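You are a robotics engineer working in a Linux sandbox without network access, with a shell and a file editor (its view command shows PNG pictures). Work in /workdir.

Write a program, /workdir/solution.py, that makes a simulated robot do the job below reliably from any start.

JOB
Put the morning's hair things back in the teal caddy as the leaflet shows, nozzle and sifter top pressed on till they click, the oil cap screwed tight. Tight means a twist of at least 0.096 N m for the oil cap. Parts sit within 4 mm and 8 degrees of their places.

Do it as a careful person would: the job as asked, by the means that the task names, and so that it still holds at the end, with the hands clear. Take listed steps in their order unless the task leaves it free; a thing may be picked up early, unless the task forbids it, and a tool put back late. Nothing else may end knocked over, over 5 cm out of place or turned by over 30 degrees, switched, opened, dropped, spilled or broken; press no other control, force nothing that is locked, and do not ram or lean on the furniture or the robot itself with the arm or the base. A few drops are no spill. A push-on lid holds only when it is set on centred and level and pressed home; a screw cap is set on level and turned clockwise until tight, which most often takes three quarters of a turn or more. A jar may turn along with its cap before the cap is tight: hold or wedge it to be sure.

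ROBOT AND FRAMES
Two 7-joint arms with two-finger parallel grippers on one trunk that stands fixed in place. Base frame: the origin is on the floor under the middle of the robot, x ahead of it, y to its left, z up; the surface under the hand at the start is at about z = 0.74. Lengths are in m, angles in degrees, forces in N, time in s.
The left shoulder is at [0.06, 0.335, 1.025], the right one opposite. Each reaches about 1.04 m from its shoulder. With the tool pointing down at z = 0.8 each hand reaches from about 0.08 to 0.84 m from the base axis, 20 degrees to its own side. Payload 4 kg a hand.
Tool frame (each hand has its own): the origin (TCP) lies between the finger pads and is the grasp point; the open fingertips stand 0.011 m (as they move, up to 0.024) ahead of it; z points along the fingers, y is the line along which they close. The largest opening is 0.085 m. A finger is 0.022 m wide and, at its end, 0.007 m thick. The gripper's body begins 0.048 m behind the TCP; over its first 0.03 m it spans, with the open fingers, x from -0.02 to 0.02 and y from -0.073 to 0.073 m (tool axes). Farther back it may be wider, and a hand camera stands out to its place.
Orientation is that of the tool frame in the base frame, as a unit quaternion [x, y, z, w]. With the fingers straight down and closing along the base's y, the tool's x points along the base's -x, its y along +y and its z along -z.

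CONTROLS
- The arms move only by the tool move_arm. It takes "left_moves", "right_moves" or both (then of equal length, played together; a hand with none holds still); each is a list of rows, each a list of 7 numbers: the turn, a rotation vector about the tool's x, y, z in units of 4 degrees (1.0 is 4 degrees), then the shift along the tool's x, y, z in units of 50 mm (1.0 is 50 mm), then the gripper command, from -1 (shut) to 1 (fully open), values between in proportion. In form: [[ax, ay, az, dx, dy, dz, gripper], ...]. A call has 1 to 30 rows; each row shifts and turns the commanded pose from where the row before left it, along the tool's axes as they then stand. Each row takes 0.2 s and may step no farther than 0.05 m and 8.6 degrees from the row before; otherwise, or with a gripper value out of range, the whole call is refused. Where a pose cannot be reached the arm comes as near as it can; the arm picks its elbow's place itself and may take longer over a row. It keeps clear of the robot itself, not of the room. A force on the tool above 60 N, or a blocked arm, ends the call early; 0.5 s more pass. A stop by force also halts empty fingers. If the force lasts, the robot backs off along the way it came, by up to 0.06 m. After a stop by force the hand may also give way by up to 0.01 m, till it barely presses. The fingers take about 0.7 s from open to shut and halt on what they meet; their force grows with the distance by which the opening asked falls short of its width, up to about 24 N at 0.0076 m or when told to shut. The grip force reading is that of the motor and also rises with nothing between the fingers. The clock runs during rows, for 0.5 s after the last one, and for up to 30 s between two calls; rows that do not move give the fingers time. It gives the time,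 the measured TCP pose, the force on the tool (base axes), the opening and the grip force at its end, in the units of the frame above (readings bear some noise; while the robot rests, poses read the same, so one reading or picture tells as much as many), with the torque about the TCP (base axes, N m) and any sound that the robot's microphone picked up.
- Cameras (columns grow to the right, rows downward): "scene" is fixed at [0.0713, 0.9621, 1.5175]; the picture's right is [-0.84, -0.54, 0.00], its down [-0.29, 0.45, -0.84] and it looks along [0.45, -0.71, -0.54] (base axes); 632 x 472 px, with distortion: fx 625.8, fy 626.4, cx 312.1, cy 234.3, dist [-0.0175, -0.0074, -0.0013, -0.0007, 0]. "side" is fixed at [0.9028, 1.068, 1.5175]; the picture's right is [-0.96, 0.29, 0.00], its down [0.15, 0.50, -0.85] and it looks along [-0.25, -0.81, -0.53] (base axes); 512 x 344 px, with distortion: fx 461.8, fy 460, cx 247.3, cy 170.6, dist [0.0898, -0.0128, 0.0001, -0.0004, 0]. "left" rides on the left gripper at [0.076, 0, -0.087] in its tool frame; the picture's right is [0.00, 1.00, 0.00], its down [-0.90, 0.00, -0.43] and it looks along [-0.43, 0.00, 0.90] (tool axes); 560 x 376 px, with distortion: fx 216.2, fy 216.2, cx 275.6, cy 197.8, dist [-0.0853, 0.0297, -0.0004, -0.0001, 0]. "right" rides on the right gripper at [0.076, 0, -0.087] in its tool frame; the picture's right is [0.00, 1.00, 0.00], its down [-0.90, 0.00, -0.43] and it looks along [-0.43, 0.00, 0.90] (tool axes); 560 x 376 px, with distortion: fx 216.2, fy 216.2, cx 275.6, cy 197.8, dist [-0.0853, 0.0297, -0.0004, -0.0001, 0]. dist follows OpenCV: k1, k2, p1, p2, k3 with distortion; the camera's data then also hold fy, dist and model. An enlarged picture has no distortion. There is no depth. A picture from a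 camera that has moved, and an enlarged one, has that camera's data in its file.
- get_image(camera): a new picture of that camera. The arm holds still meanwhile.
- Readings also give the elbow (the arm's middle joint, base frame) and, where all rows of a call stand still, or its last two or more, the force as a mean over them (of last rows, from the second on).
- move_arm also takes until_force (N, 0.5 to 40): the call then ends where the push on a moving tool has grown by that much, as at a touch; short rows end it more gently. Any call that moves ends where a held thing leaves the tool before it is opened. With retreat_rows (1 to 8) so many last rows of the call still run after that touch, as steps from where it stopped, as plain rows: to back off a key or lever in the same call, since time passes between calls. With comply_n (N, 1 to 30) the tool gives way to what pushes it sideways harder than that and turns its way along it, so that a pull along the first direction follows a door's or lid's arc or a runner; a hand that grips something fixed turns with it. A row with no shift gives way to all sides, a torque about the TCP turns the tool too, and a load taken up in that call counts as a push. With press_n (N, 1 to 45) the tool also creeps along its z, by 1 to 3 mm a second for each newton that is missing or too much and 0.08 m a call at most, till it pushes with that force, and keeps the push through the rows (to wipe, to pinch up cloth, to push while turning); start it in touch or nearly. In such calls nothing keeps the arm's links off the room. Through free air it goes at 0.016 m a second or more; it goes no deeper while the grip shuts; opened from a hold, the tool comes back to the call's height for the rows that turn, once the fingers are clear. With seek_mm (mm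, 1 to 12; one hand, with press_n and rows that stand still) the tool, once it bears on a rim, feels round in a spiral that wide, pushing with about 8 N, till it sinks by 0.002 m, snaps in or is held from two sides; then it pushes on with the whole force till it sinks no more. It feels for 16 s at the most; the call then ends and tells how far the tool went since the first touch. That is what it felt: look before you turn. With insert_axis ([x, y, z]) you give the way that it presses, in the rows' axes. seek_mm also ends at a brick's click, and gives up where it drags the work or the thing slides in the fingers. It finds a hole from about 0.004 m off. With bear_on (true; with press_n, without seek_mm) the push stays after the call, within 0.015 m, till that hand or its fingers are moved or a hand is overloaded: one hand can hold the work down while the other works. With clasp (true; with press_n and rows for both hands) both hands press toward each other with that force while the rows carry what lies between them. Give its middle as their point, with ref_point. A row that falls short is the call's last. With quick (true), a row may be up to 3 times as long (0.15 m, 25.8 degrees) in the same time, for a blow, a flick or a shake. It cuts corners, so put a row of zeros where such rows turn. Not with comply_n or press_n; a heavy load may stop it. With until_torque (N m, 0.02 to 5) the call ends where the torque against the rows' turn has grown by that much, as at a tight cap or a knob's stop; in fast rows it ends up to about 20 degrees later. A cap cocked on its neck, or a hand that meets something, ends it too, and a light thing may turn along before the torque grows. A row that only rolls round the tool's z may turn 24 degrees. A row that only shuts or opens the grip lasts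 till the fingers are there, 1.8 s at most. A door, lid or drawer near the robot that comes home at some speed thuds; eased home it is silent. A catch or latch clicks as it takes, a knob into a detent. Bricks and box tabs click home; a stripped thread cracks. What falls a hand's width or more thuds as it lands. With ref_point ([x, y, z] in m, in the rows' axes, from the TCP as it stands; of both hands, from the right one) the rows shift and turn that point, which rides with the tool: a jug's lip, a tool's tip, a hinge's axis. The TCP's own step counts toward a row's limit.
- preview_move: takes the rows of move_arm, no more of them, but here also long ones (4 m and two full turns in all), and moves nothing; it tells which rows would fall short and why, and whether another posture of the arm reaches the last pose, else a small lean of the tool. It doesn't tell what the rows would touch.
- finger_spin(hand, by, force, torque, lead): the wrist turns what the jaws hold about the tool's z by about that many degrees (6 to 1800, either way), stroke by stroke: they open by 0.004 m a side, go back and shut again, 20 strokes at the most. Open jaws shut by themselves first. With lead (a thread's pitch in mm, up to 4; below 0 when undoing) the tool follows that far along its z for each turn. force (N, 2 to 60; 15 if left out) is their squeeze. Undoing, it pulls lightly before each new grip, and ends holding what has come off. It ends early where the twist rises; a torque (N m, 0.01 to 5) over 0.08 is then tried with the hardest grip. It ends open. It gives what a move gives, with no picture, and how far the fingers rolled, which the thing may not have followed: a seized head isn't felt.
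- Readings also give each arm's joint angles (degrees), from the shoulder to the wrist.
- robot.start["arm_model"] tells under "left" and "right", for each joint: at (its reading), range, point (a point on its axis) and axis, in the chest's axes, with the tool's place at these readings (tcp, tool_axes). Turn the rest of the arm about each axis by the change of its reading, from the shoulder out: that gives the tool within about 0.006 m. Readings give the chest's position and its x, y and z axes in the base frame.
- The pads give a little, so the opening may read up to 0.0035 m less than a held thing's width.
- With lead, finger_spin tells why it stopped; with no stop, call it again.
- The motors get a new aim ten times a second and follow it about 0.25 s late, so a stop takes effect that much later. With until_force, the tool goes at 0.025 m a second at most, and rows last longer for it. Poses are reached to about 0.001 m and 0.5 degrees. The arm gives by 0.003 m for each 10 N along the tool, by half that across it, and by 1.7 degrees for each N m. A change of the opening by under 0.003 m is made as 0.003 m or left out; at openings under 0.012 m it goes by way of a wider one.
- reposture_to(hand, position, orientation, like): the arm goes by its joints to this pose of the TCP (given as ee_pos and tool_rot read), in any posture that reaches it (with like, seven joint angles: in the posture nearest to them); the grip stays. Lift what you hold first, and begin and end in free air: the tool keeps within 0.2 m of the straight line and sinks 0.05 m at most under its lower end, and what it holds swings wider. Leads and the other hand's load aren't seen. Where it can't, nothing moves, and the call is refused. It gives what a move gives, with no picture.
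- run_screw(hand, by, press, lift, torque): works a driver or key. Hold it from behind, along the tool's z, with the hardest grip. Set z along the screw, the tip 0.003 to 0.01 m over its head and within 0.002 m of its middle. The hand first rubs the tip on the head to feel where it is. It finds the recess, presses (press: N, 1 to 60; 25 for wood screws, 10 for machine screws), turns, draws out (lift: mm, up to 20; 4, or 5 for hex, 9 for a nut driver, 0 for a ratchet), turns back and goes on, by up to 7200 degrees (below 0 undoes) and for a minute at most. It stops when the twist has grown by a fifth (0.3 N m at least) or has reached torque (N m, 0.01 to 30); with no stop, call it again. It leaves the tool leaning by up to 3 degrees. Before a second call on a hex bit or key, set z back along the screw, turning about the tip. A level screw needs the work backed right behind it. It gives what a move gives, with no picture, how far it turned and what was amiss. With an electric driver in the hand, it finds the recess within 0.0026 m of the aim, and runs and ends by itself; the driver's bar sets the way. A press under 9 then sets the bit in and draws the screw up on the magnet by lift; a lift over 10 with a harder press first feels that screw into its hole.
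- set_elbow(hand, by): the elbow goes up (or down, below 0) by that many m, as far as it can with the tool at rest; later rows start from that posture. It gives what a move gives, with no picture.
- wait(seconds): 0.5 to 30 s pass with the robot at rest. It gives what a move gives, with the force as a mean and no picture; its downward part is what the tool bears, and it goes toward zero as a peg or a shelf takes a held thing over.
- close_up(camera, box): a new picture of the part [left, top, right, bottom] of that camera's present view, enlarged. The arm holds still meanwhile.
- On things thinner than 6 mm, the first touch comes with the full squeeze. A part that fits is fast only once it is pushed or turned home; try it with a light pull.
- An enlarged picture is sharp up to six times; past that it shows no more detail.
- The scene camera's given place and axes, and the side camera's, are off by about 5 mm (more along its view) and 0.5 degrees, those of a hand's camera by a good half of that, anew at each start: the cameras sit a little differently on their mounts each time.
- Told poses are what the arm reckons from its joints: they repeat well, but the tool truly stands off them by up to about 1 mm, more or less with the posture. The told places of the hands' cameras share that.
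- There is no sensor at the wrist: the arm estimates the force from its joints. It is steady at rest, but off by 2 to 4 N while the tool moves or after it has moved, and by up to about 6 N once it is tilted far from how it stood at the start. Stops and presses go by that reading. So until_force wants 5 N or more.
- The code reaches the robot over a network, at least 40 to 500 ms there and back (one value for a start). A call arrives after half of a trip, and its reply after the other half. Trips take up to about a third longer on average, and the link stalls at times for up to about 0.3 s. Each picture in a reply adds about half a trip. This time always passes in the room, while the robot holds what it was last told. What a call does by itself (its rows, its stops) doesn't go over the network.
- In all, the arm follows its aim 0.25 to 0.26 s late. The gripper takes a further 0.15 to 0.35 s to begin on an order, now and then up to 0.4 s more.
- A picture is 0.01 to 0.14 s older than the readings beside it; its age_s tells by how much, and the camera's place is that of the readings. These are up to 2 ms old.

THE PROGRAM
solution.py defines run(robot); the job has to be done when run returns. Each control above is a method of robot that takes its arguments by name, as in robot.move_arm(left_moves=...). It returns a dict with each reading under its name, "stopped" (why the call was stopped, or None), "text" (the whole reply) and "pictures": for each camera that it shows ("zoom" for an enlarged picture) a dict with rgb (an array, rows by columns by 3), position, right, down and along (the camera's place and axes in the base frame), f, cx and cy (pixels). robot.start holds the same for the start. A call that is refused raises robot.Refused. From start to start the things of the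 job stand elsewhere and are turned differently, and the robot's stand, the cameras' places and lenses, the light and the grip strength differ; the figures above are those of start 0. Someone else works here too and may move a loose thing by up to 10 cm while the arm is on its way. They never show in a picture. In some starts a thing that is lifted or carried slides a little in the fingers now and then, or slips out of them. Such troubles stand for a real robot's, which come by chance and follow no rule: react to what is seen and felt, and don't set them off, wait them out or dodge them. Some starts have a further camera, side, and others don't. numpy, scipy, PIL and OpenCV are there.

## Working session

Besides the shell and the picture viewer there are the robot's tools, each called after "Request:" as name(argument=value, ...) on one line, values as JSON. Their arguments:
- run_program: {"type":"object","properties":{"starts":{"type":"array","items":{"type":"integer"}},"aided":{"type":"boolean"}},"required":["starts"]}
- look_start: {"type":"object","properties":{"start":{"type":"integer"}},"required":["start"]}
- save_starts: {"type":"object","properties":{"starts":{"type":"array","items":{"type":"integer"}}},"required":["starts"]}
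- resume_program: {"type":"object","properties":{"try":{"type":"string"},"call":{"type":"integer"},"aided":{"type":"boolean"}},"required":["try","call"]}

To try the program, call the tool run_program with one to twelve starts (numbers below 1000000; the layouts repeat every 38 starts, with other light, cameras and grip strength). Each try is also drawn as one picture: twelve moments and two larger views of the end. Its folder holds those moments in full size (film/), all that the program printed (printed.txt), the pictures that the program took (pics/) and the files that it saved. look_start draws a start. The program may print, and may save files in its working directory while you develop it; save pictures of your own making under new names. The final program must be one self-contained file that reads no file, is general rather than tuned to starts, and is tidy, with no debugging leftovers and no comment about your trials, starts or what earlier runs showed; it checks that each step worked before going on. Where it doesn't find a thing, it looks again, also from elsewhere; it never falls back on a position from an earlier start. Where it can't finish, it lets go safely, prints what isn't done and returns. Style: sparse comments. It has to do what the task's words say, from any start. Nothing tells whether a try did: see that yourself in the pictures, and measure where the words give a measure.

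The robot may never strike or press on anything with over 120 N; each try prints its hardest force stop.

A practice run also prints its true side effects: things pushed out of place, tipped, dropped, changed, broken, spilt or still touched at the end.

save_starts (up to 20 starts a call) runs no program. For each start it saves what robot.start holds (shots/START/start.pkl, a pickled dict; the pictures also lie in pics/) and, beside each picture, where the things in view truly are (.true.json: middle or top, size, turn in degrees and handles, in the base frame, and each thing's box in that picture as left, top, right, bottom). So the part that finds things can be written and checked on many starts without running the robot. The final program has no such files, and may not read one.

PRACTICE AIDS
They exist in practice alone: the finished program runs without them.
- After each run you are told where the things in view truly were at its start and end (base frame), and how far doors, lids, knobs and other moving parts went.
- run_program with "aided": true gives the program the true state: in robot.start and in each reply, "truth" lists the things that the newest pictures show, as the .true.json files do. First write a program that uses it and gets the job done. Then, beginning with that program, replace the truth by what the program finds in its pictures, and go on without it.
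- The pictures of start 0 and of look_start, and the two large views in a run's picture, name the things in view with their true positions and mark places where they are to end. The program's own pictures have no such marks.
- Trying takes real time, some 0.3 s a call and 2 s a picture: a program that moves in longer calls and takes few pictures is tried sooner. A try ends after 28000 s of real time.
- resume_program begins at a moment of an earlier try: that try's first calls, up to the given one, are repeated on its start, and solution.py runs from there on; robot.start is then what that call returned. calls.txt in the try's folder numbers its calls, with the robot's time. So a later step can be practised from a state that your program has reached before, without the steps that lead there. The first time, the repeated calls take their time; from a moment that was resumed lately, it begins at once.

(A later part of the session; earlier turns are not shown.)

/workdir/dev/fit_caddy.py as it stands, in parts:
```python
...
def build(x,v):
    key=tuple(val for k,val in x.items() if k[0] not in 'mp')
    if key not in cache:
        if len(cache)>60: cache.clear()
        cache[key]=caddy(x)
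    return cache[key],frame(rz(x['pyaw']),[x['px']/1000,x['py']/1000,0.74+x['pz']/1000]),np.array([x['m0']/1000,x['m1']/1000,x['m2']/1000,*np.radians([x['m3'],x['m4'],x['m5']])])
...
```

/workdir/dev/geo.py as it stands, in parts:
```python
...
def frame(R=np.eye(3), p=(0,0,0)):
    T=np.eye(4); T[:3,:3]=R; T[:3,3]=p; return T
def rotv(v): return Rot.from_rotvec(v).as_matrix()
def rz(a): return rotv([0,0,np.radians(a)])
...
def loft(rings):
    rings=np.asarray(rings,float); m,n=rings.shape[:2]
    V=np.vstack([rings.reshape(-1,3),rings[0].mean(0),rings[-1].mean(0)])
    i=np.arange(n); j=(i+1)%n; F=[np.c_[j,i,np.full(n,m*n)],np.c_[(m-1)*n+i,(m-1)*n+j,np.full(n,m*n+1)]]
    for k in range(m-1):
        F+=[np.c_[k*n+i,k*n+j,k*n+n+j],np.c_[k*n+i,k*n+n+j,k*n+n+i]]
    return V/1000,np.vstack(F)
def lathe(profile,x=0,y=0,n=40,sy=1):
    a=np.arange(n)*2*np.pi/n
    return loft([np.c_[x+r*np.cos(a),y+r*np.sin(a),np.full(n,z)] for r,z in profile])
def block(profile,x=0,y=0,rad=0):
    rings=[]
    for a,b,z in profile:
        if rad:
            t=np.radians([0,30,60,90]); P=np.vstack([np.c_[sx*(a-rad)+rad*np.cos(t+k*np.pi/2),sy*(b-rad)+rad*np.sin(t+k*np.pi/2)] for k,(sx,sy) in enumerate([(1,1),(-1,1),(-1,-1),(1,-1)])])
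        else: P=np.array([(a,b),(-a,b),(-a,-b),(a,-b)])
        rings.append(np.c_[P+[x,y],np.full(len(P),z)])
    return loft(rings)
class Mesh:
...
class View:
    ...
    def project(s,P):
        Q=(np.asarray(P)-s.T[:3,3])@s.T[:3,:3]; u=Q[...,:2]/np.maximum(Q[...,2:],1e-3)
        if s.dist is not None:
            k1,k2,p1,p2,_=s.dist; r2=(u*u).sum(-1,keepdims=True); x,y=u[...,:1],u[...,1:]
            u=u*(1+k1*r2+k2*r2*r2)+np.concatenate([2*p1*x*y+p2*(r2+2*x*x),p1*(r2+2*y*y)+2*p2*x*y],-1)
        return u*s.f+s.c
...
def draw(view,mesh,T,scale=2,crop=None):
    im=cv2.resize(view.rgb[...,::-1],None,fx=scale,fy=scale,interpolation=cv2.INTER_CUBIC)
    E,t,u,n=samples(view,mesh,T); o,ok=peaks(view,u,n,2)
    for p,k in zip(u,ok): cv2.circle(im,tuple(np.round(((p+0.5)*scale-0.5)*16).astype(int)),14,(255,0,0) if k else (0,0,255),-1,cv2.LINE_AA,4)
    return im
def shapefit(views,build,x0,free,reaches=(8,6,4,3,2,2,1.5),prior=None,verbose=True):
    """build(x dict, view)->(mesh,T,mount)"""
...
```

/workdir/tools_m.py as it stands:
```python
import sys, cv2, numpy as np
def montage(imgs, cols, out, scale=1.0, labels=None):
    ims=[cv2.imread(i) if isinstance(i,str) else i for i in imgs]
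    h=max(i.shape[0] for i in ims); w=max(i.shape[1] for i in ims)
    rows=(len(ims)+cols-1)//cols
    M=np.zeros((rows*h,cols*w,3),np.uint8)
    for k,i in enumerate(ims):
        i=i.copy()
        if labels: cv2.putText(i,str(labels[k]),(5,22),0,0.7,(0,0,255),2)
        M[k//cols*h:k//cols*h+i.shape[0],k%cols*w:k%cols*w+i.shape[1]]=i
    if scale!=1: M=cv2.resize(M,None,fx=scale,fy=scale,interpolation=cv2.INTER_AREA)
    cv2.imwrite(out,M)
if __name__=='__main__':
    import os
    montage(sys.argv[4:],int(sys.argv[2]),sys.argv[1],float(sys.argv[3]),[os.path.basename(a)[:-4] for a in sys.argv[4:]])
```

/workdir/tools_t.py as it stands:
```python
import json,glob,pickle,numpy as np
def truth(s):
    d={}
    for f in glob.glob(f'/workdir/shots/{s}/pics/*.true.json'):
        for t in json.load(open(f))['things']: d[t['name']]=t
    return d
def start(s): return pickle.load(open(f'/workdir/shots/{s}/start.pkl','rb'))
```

View /workdir/tmp/a.png

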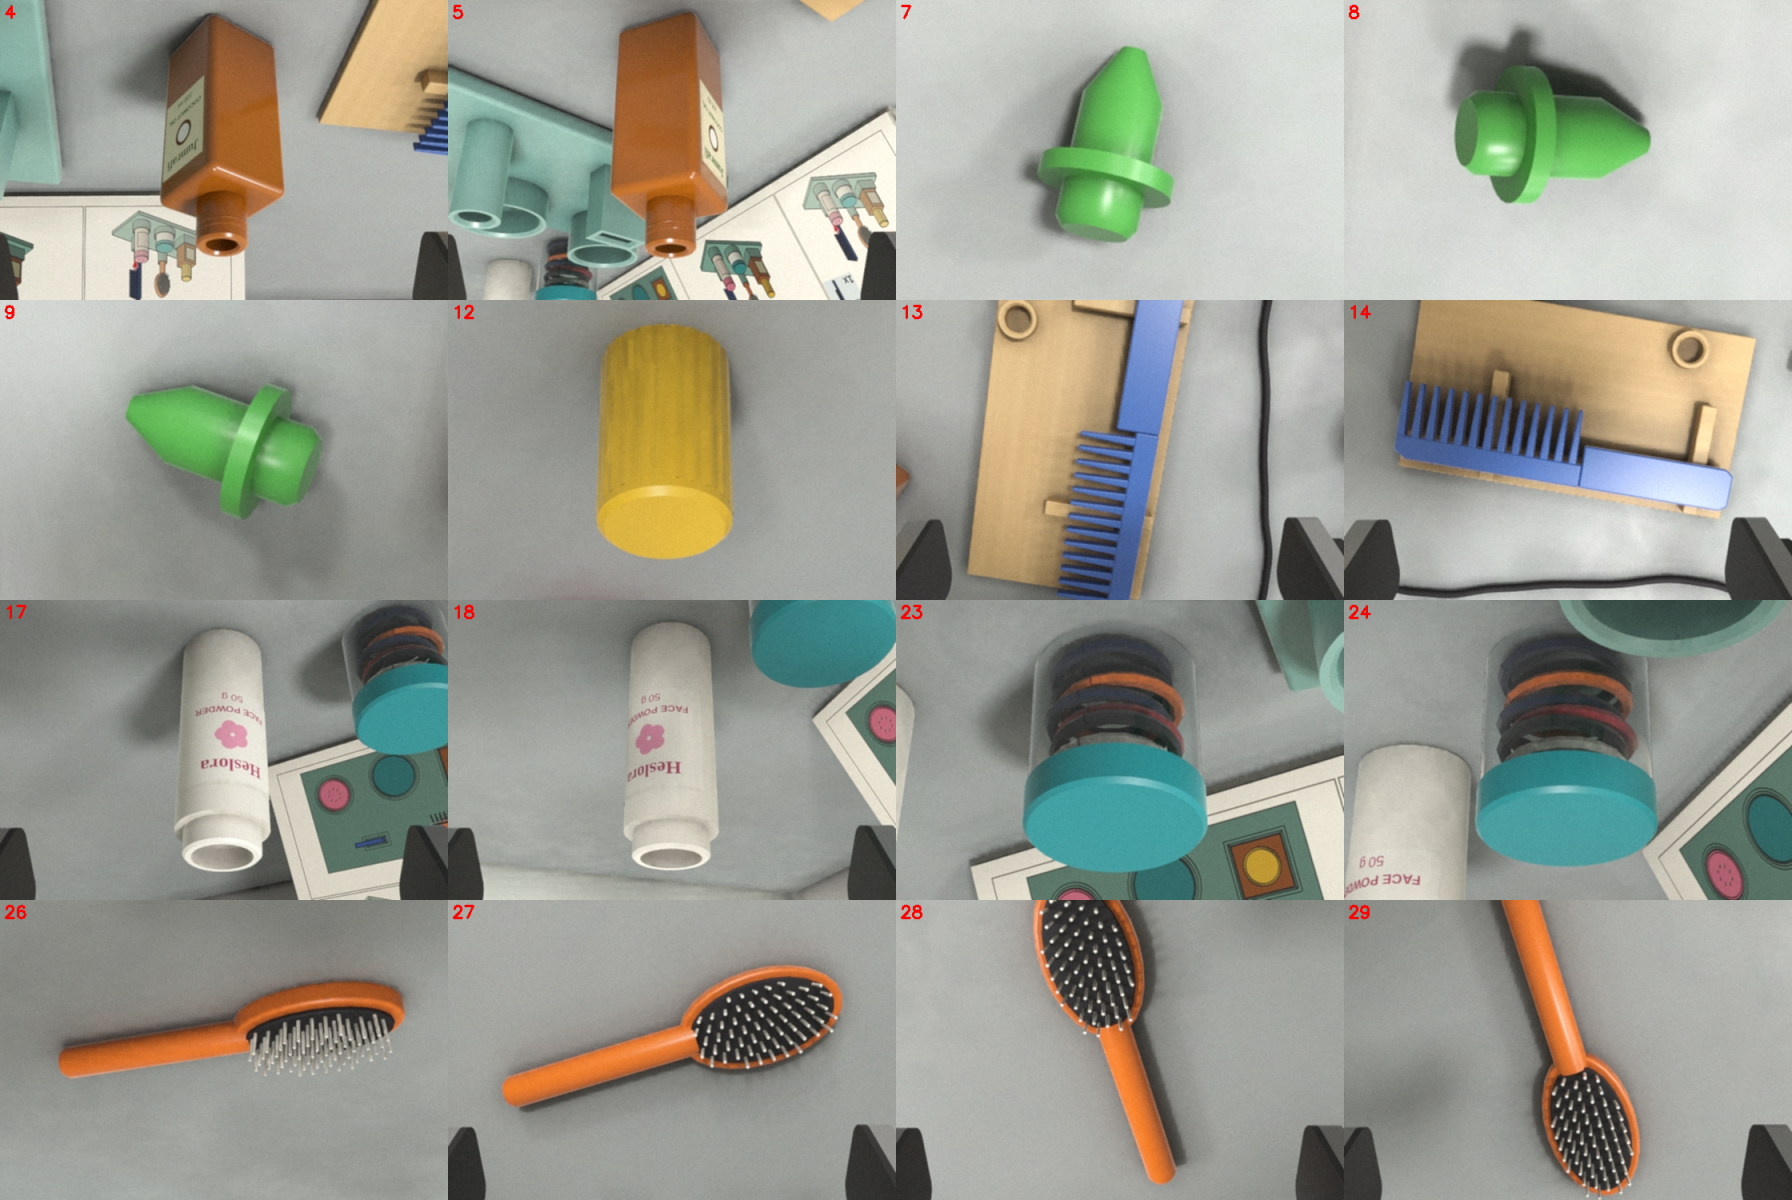

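```bash
cd /workdir; cat > dev/fit_parts.py <<'EOF'
import sys; sys.path.insert(0,'/workdir/dev')
from fit_caddy import *
log=pickle.load(open('runs/007_start2/log.pkl','rb'))
V=[View(p) for p in log]
x=pickle.load(open('tmp/caddy_x2.pkl','rb')); x.update(px=623,py=164,pyaw=-10,m0=0,m1=0,m2=0,m3=0,m4=0,m5=0)
x=shapefit(V[:4],build,x,'px py pyaw m0 m1 m2 m3 m4 m5'.split(),reaches=(14,12,10,8,6,4,3,2,2))
mt=build(x,None)[2]
def prism(pts,z0,z1):
    pts=np.array(pts,float); return loft([np.c_[pts,np.full(len(pts),z)] for z in(z0,z1)])
def turn(part,R): return part[0]@np.array(R).T,part[1]
def P(x): return frame(rz(x['yaw'])@rotv([np.radians(x.get('tilt',0)),0,0]),[x['x']/1000,x['y']/1000,0.74+x.get('z',0)/1000])
def oval(a,b,cz,prof):
    t=np.arange(40)*np.pi/20
    return loft([np.c_[(a-d)*np.cos(t),np.full(40,y),cz-(b-d)*np.sin(t)] for d,y in prof])
S={
'bottle':([4,5,6],dict(x=646,y=316,yaw=-37,a=20,h=88,r=10,r2=10.5,h2=104,ri=6.5,k=1),lambda x:Mesh(block([(x['a'],x['a'],0.5),(x['a'],x['a'],x['h'])],rad=3),lathe([(x['r'],x['h']),(x['r'],108),(x['ri'],108),(x['ri'],90)])),'a h r ri'),
'nozzle':([7,8,9],dict(x=487,y=419,yaw=64,z=12,tilt=110,r0=5,r1=6.4,h1=7,rf=10,h2=10,rs=6,h3=21,rt=2,H=29),lambda x:Mesh(lathe([(x['r0'],0),(x['r1'],1.5),(x['r1'],x['h1']),(x['rf'],x['h1']),(x['rf'],x['h2']),(x['rs'],x['h2']),(x['rs'],x['h3']),(x['rt'],x['H'])])),'yaw z tilt r0 r1 h1 rf h2 rs h3 rt H'),
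'cap':([10,11,12],dict(x=416,y=293,yaw=0,r=15,k=2,H=44,kz=2),lambda x:Mesh(lathe([(x['r'],0),(x['r'],x['H']-x['kz']),(x['r']-x['k'],x['H'])])),'r k H kz'),
'comb':([13,14,15,16],dict(x=624+86.2,y=458-15.2,yaw=-100,z=19,tilt=90,hw=11,L=80,sp=13,tw=29,th=3),None,''),
'shaker':([17,18,19],dict(x=675,y=-60,yaw=0,r=21,h=104,rn=17,ri=14,H=117,pw=100),lambda x:Mesh(lathe([(x['r'],0),(x['r'],x['h']),(x['rn'],x['h']),(x['rn'],x['H']),(x['ri'],x['H']),(x['ri'],x['pw'])])),'r h rn ri H'),
'sifter':([20,21,22],dict(x=391,y=158,yaw=0,r=21,k=2,H=20,kz=2),lambda x:Mesh(lathe([(x['r'],0),(x['r'],x['H']-x['kz']),(x['r']-x['k'],x['H'])])),'r k H kz'),
'jar':([23,24,25],dict(x=706,y=25,yaw=0,r=27,rb=26,h=46,k=1.5,H=58),lambda x:Mesh(lathe([(x['rb'],0),(x['rb'],x['h']),(x['r'],x['h']),(x['r'],x['H']-x['k']),(x['r']-x['k'],x['H'])])),'r rb h k H'),
}
def comb(x):
    h=x['hw']; return Mesh(block([(h-3,x['th'],0),(h,x['th'],3),(h,x['th'],x['L'])]),block([(x['sp']/2,x['th'],x['L']),(x['sp']/2,x['th'],x['H'])],x=x['sp']/2-h))
a=np.radians(-100+90)
S['comb']=([13,14,15,16],dict(x=624-87.5*np.cos(a)+9*-np.sin(a),y=458-87.5*np.sin(a)+9*np.cos(a),yaw=-100,z=19,tilt=-90,hw=11,L=80,sp=12,th=3,H=175),comb,'yaw z hw L sp H')
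a=np.radians(-73+90)
S['brush']=([26,27,28,29],dict(x=461-85*np.cos(a),y=-139-85*np.sin(a),yaw=-73,z=8,tilt=-90,r=8,a=23,b=37,cz=133,y0=-4,y1=8,L=100),lambda x:Mesh(lathe([(x['r']-1.5,0),(x['r'],2),(x['r'],x['L'])]),oval(x['a'],x['b'],x['cz'],[(0,x['y0']),(0,x['y1'])])),'yaw z tilt r a b cz y0 y1')
a=np.radians(64+90); S['nozzle'][1].update(x=487+13.6*np.cos(a),y=419+13.6*np.sin(a))
ims=[]
for n,(ii,x0,mk,free) in S.items():
    if len(sys.argv)>1 and n not in sys.argv: continue
    b=lambda x,v:(mk(x),P(x),mt); vs=[V[i] for i in ii]; print(n)
    y=shapefit(vs,b,x0,['x','y']+(['yaw','z'] if 'tilt' in x0 else ['yaw'] if n=='bottle' else []),reaches=(20,14,10,8),verbose=False)
    y=shapefit(vs,b,y,['x','y']+free.split(),reaches=(12,10,8,6,4,3,3))
    ims+=[draw(v,*b(y,v)[:2],scale=1) for v in vs[:2]]
montage(ims,4,'tmp/a.png',0.85)
EOF
python3 dev/fit_parts.py
```

```text
mad 0.39 found [0.95, 0.95, 0.91, 0.93]
{'px': 623.35, 'py': 163.52, 'pyaw': -12.35, 'm0': 7.53, 'm1': 1.43, 'm2': -4.05, 'm3': -0.3, 'm4': -1.32, 'm5': 2.47}
bottle
mad 1.04 found [0.97, 0.87, 0.96]
{'x': 646.57, 'y': 315.42, 'a': 19.71, 'h': 86.53, 'r': 10.19, 'ri': 6.15}
nozzle
mad 0.97 found [0.41, 0.39, 0.41]
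{'x': 476.75, 'y': 424.06, 'yaw': 61.39, 'z': 12.55, 'tilt': 112.48, 'r0': 5.21, 'r1': 6.31, 'h1': 7.18, 'rf': 8.22, 'h2': 11.15, 'rs': 6.1, 'h3': 21.5, 'rt': 2.58, 'H': 28.12}
cap
mad 0.96 found [0.95, 0.98, 0.63]
{'x': 416.02, 'y': 292.98, 'r': 14.58, 'k': 1.55, 'H': 44.78, 'kz': 1.68}
comb
mad 0.51 found [1.0, 1.0, 0.93, 0.97]
{'x': 541.57, 'y': 485.11, 'yaw': -102.12, 'z': 18.58, 'hw': 10.79, 'L': 78.08, 'sp': 11.36, 'H': 174.86}
shaker
mad 0.74 found [0.89, 0.87, 0.89]
{'x': 675.27, 'y': -60.28, 'r': 21.12, 'h': 105.26, 'rn': 17.11, 'ri': 13.41, 'H': 117.06}
sifter
mad 0.57 found [0.89, 0.98, 0.54]
{'x': 391.69, 'y': 158.24, 'r': 21.03, 'k': 1.98, 'H': 20.53, 'kz': 2.1}
jar
mad 0.65 found [0.75, 0.75, 0.98]
{'x': 705.99, 'y': 24.99, 'r': 26.59, 'rb': 25.38, 'h': 47.04, 'k': -0.01, 'H': 58.82}
brush
mad 0.59 found [0.97, 1.0, 1.0, 1.0]
{'x': 378.16, 'y': -160.8, 'yaw': -75.4, 'z': 6.72, 'tilt': -89.19, 'r': 7.89, 'a': 22.75, 'b': 38.73, 'cz': 130.96, 'y0': -2.14, 'y1': 6.46}
```

View /workdir/tmp/a.png

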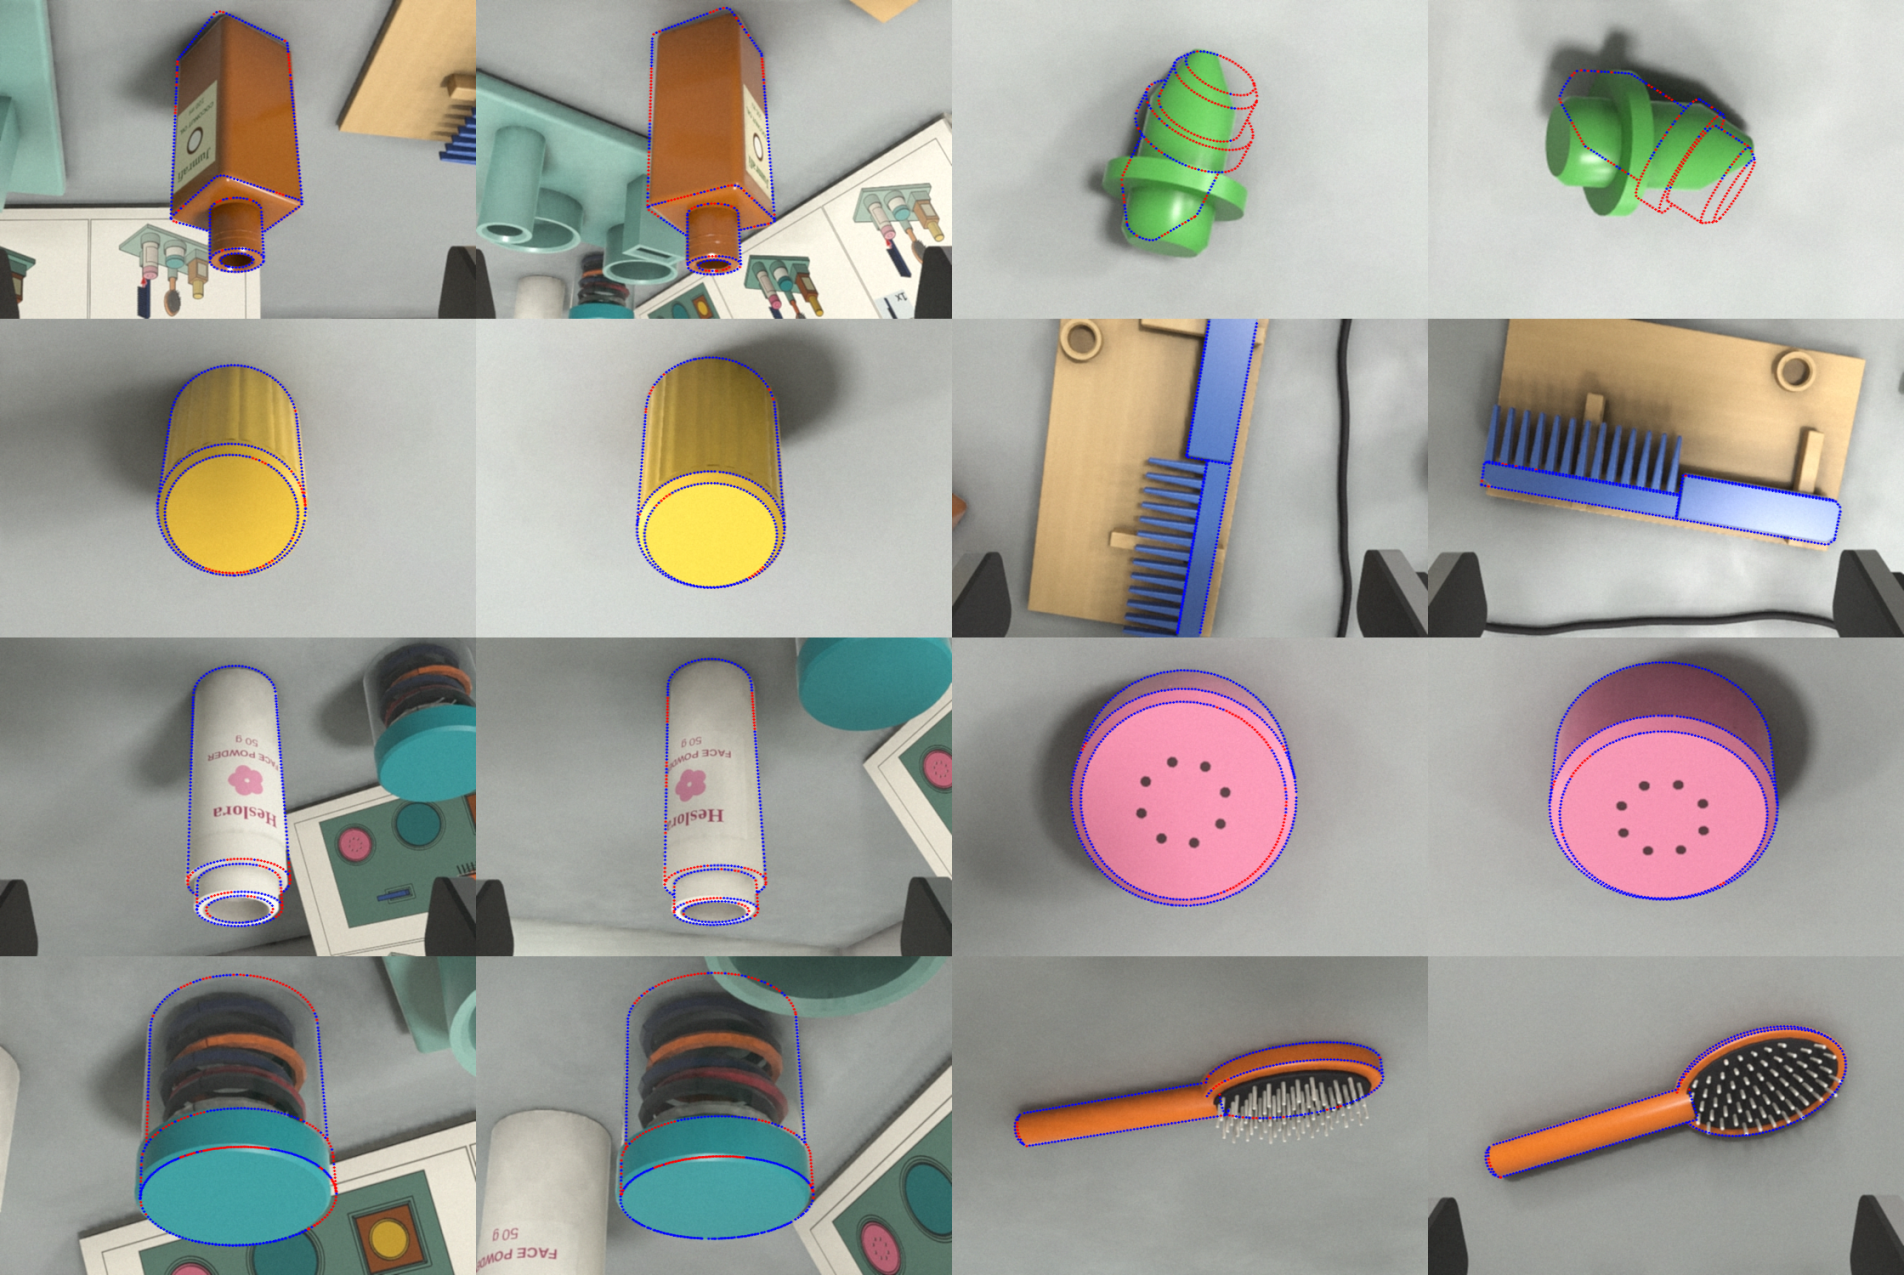

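```bash
cd /workdir; python3 - <<'EOF'
import re
s=open('dev/fit_parts.py').read()
s=s.replace("reaches=(14,12,10,8,6,4,3,2,2))","reaches=(14,12,10,8,6,4,3,2,2),prior=dict(m3=30,m4=30,m5=30,m0=3,m1=3,m2=3,pyaw=100))")
s=s.replace("a=np.radians(64+90); S['nozzle'][1].update(x=487+13.6*np.cos(a),y=419+13.6*np.sin(a))","a=np.radians(64+90); S['nozzle'][1].update(x=487-13.6*np.cos(a),y=419-13.6*np.sin(a),tilt=-110)\nS['jar'][1].update(H=58,h=45.5,r=27,k=1.8)")
s=s.replace("reaches=(20,14,10,8),verbose","reaches=(20,14,10,8) if n!='nozzle' else (40,30,20,14,10),verbose")
open('dev/fit_parts.py','w').write(s)
EOF
python3 dev/fit_parts.py; python3 dev/fit_parts.py nozzle jar >/dev/null
python3 - <<'EOF'
import sys; sys.path.insert(0,'/workdir/dev')
from geo import *
from tools_t import *
from tools_m import montage
# shaker print direction against the true yaw, unrolled from the scene and side views
rows=[];lab=[]
for s in (0,1,2,3,8,13,27,31,32,35,11,12):
    T=truth(s); st=start(s)
    for n,r,zs in (('powder shaker',0.021,(0.76,0.85)),):
        t=T[n]; a=np.radians(np.arange(0,360,2.)); z=np.linspace(*zs,45)[::-1]
        out=np.zeros((45,180,3),np.uint8); best=np.zeros(180)
        for c in ('scene','side'):
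            v=View(st['pictures'][c]); N=np.c_[np.cos(a+np.radians(t['yaw'])),np.sin(a+np.radians(t['yaw']))]
            P=np.dstack([np.tile(t['centre'][0]+r*N[:,0],(45,1)),np.tile(t['centre'][1]+r*N[:,1],(45,1)),np.tile(z[:,None],(1,180))])
            uv=v.project(P).astype(np.float32); d=v.T[:2,3]-t['centre'][:2]; f=N@d/np.linalg.norm(d)
            im=cv2.remap(v.rgb,uv[...,0],uv[...,1],1); out[:,f>best]=im[:,f>best]; best=np.maximum(best,f)
        rows.append(cv2.resize(out[...,::-1],None,fx=2,fy=2)); lab.append(s)
montage(rows,4,'tmp/b.png',1,lab)
a=cv2.imread('tmp/a.png'); b=cv2.imread('tmp/b.png'); l=cv2.imread('runs/005_start0/pics/005_zoom.png')[150:300,100:560][::-1,::-1]
montage([a,b,cv2.resize(l,None,fx=2.1,fy=2.1,interpolation=cv2.INTER_CUBIC)],1,'tmp/c.png',0.8)
EOF
```

```text
mad 0.45 found [0.95, 0.96, 0.91, 0.93]
{'px': 623.42, 'py': 163.58, 'pyaw': -9.97, 'm0': 2.07, 'm1': 1.76, 'm2': -4.05, 'm3': -0.18, 'm4': -0.09, 'm5': 0.28}
bottle
mad 0.67 found [0.98, 0.95, 0.98]
{'x': 646.87, 'y': 315.89, 'a': 19.59, 'h': 86.21, 'r': 9.99, 'ri': 5.99}
nozzle
mad 0.44 found [0.94, 0.93, 0.49]
{'x': 500.87, 'y': 415.44, 'yaw': 76.62, 'z': 12.88, 'tilt': -109.46, 'r0': 4.96, 'r1': 6.27, 'h1': 6.99, 'rf': 10.2, 'h2': 10.08, 'rs': 5.96, 'h3': 21.09, 'rt': 1.87, 'H': 29.05}
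cap
mad 0.73 found [0.92, 0.97, 0.96]
{'x': 416.01, 'y': 292.78, 'r': 14.47, 'k': 1.51, 'H': 44.7, 'kz': 1.64}
comb
mad 0.43 found [1.0, 1.0, 0.93, 0.97]
{'x': 540.74, 'y': 481.44, 'yaw': -99.68, 'z': 18.37, 'hw': 10.81, 'L': 77.82, 'sp': 11.38, 'H': 174.63}
shaker
mad 0.41 found [0.93, 0.95, 0.9]
{'x': 675.48, 'y': -60.41, 'r': 21.16, 'h': 105.27, 'rn': 17.14, 'ri': 13.37, 'H': 116.9}
sifter
mad 0.74 found [0.89, 0.96, 0.74]
{'x': 391.68, 'y': 158.05, 'r': 21.02, 'k': 2.04, 'H': 20.24, 'kz': 1.98}
jar
mad 0.51 found [0.98, 0.9, 0.95]
{'x': 706.75, 'y': 24.49, 'r': 26.89, 'rb': 25.59, 'h': 46.46, 'k': 1.37, 'H': 58.84}
brush
mad 0.57 found [0.97, 0.96, 0.99, 0.97]
{'x': 380.73, 'y': -163.38, 'yaw': -73.21, 'z': 7.75, 'tilt': -89.92, 'r': 7.94, 'a': 22.83, 'b': 36.37, 'cz': 131.33, 'y0': -3.75, 'y1': 6.68}
```

View /workdir/tmp/c.png

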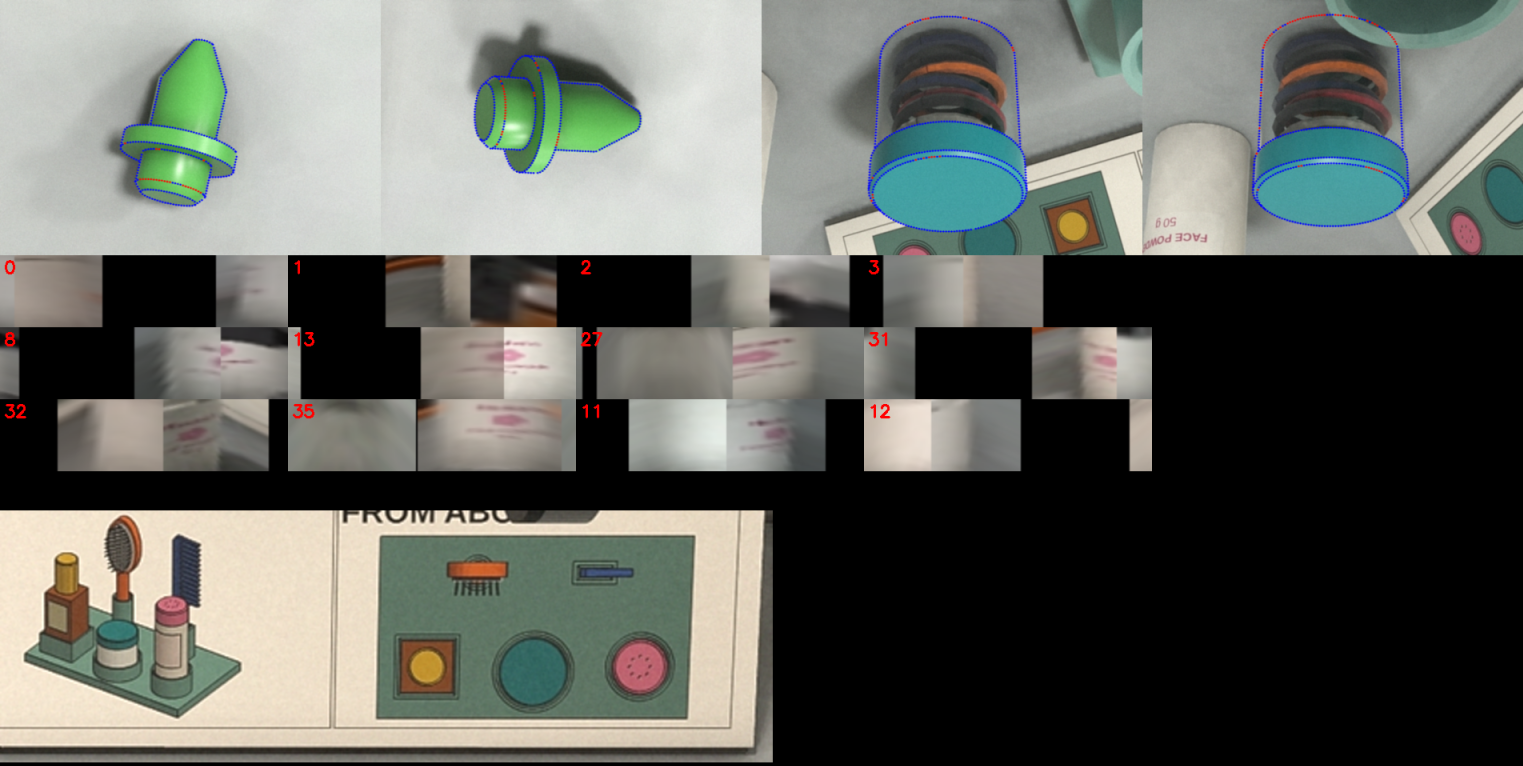

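```bash
cd /workdir
python3 - <<'EOF'
import sys; sys.path.insert(0,'/workdir/dev')
from geo import *
from tools_t import *
np.set_printoptions(precision=2,suppress=True,linewidth=200)
import collections
D=collections.defaultdict(list)
def wb(rgb):
    f=rgb.reshape(-1,3)[::7].astype(float); m=f.mean(1); k=(m>70)&(m<235)&(np.ptp(f,axis=1)<0.2*m)
    g=np.median(f[k]/m[k,None],0); return g
pts={'hair care caddy':[(0,0.01,0.014),(-0.09,0.03,0.014),(0.09,0.04,0.014)],'coconut oil bottle':[(0,0,0.075),(0,0,0.02),(0,0,0.086)],'dripper nozzle':[(0,0,0.012)],'oil cap':[(0,0,0.042),(0,0,0.012)],'sifter top':[(0,0,0.019),(0,0,0.004)],'hair band jar':[(0,0,0.058)],'powder shaker':[(0,0,0.02),(0,0,0.09)]}
for s in range(38):
    T=truth(s); st=start(s)
    for c,p in st['pictures'].items():
        v=View(p); g=wb(v.rgb); hsv=cv2.cvtColor((v.rgb/g/255).astype(np.float32),cv2.COLOR_RGB2HSV)
        D['wb'].append([*g])
        vis={t['name']:t for t in json.load(open(f'shots/{s}/pics/000_{c}.true.json'))['things']}
        for n,t in vis.items():
            if 'box' not in t: continue
            l,tp,r,b=[max(0,a) for a in t['box']]; q=hsv[tp:b,l:r].reshape(-1,3); q=q[(q[:,1]>0.22)&(q[:,2]>0.2)]
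            if len(q)>15:
                h=np.bincount((q[:,0]//6).astype(int)%60,minlength=60).argmax()*6+3; q=q[np.abs((q[:,0]-h+180)%360-180)<18]
                D[n].append(np.r_[np.percentile((q[:,0]-h+180)%360-180+h,[5,50,95]),np.percentile(q[:,1],[20,50,90]),np.percentile(q[:,2],[10,50,90])])
for n,a in D.items():
    a=np.array(a); print(f'{n:22s}',len(a),np.percentile(a,8,axis=0),np.percentile(a,50,axis=0),np.percentile(a,92,axis=0),sep='\n   ' if 0 else ' ')
for s in range(38):
    T=truth(s); r=[t['centre'][1] for n,t in T.items() if 'roller' in n]
    print(s,min(r) if r else None, min(t['centre'][1] for t in T.values()),end=' | ')
EOF
```

```text
wb                     152 [0.98 1.   0.95] [1.01 1.01 0.98] [1.04 1.02 1.01]
hair care caddy        152 [157.23 163.95 168.76   0.23   0.24   0.28   0.22   0.28   0.38] [161.96 166.79 171.26   0.23   0.25   0.29   0.25   0.38   0.52] [167.07 170.74 175.04   0.24   0.28   0.34   0.32   0.49   0.6 ]
coconut oil bottle     144 [18.67 22.91 26.3   0.33  0.49  0.65  0.25  0.34  0.46] [20.55 24.19 28.77  0.42  0.59  0.75  0.33  0.45  0.59] [22.1  25.13 34.88  0.53  0.69  0.81  0.43  0.56  0.69]
powder shaker          43 [15.76 19.27 21.07  0.24  0.27  0.29  0.27  0.39  0.44] [20.15 24.36 36.1   0.3   0.45  0.64  0.37  0.52  0.63] [340.18 343.39 347.63   0.43   0.67   0.79   0.63   0.68   0.78]
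hair band jar          147 [181.23 184.   185.44   0.39   0.45   0.54   0.31   0.4    0.42] [183.2  185.12 186.94   0.47   0.58   0.62   0.38   0.49   0.51] [184.66 186.37 188.64   0.53   0.63   0.65   0.45   0.6    0.62]
small hairbrush        152 [14.95 18.91 20.93  0.35  0.53  0.68  0.27  0.43  0.57] [16.62 19.87 21.72  0.41  0.62  0.74  0.33  0.53  0.74] [18.4  20.73 22.69  0.5   0.7   0.77  0.4   0.62  0.85]
wide-tooth comb        145 [27.72 32.47 34.06  0.3   0.36  0.38  0.31  0.53  0.64] [30.17 34.2  35.72  0.35  0.38  0.4   0.41  0.68  0.77] [221.74 223.79 232.52   0.4    0.52   0.6    0.56   0.76   0.89]
dripper nozzle         144 [ 97.06 110.49 114.68   0.28   0.37   0.47   0.24   0.31   0.41] [112.72 115.42 118.19   0.32   0.43   0.52   0.33   0.42   0.52] [116.07 118.3  123.28   0.4    0.49   0.56   0.43   0.51   0.61]
oil cap                147 [38.48 42.01 43.42  0.38  0.56  0.67  0.29  0.45  0.63] [40.49 43.21 44.58  0.47  0.65  0.72  0.4   0.62  0.83] [42.44 44.3  45.9   0.53  0.7   0.75  0.56  0.81  0.97]
sifter top             143 [336.98 339.12 340.98   0.31   0.37   0.42   0.3    0.52   0.56] [339.27 340.96 343.71   0.36   0.42   0.45   0.42   0.69   0.76] [341.31 343.07 346.52   0.39   0.44   0.47   0.51   0.82   0.88]
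wooden rest            134 [29.2  32.59 34.2   0.3   0.33  0.37  0.32  0.64  0.7 ] [30.77 33.83 35.37  0.34  0.37  0.4   0.46  0.75  0.81] [32.1  35.38 37.33  0.36  0.39  0.45  0.56  0.84  0.92]
medium heated roller   56 [260.38 264.64 267.19   0.32   0.42   0.5    0.24   0.31   0.65] [263.84 266.92 270.41   0.41   0.48   0.52   0.27   0.43   0.73] [265.57 268.2  272.64   0.45   0.49   0.54   0.51   0.74   0.82]
caddy leaflet          31 [18.49 24.89 38.79  0.23  0.25  0.37  0.28  0.42  0.47] [22.36 35.7  43.1   0.29  0.41  0.6   0.3   0.48  0.58] [169.94 184.85 186.98   0.39   0.57   0.74   0.35   0.53   0.7 ]
heater lead            60 [135.07 137.65 141.67   0.31   0.37   0.41   0.26   0.39   0.69] [297.91 301.85 306.05   0.42   0.5    0.56   0.34   0.57   0.84] [336.55 339.05 342.64   0.49   0.56   0.61   0.5    0.77   0.98]
large heated roller    43 [332.34 336.28 338.35   0.33   0.44   0.54   0.29   0.4    0.81] [335.88 338.07 341.41   0.46   0.53   0.58   0.34   0.49   0.91] [337.21 339.85 343.24   0.49   0.55   0.61   0.59   0.86   0.98]
small heated roller    22 [173.9  177.4  179.83   0.33   0.48   0.6    0.23   0.28   0.52] [176.8  179.14 181.68   0.4    0.57   0.64   0.25   0.35   0.66] [178.48 180.08 184.75   0.48   0.6    0.66   0.41   0.63   0.75]
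0 0.51 -0.357 | 1 0.61 -0.246 | 2 0.61 -0.139 | 3 0.56 -0.235 | 4 0.51 -0.318 | 5 None -0.276 | 6 None -0.249 | 7 0.41 -0.284 | 8 0.51 -0.295 | 9 None -0.403 | 10 None -0.259 | 11 None -0.252 | 12 0.51 -0.257 | 13 0.41 -0.452 | 14 None -0.338 | 15 None -0.352 | 16 0.56 -0.167 | 17 0.56 -0.313 | 18 None -0.466 | 19 None -0.398 | 20 0.46 -0.298 | 21 0.56 -0.204 | 22 0.51 -0.228 | 23 0.46 -0.362 | 24 0.61 -0.104 | 25 None -0.261 | 26 0.51 -0.321 | 27 0.51 -0.27 | 28 None -0.397 | 29 0.56 -0.26 | 30 None -0.273 | 31 None -0.184 | 32 0.56 -0.196 | 33 0.56 -0.222 | 34 None -0.364 | 35 None -0.165 | 36 None -0.405 | 37 0.56 -0.155 | 
```

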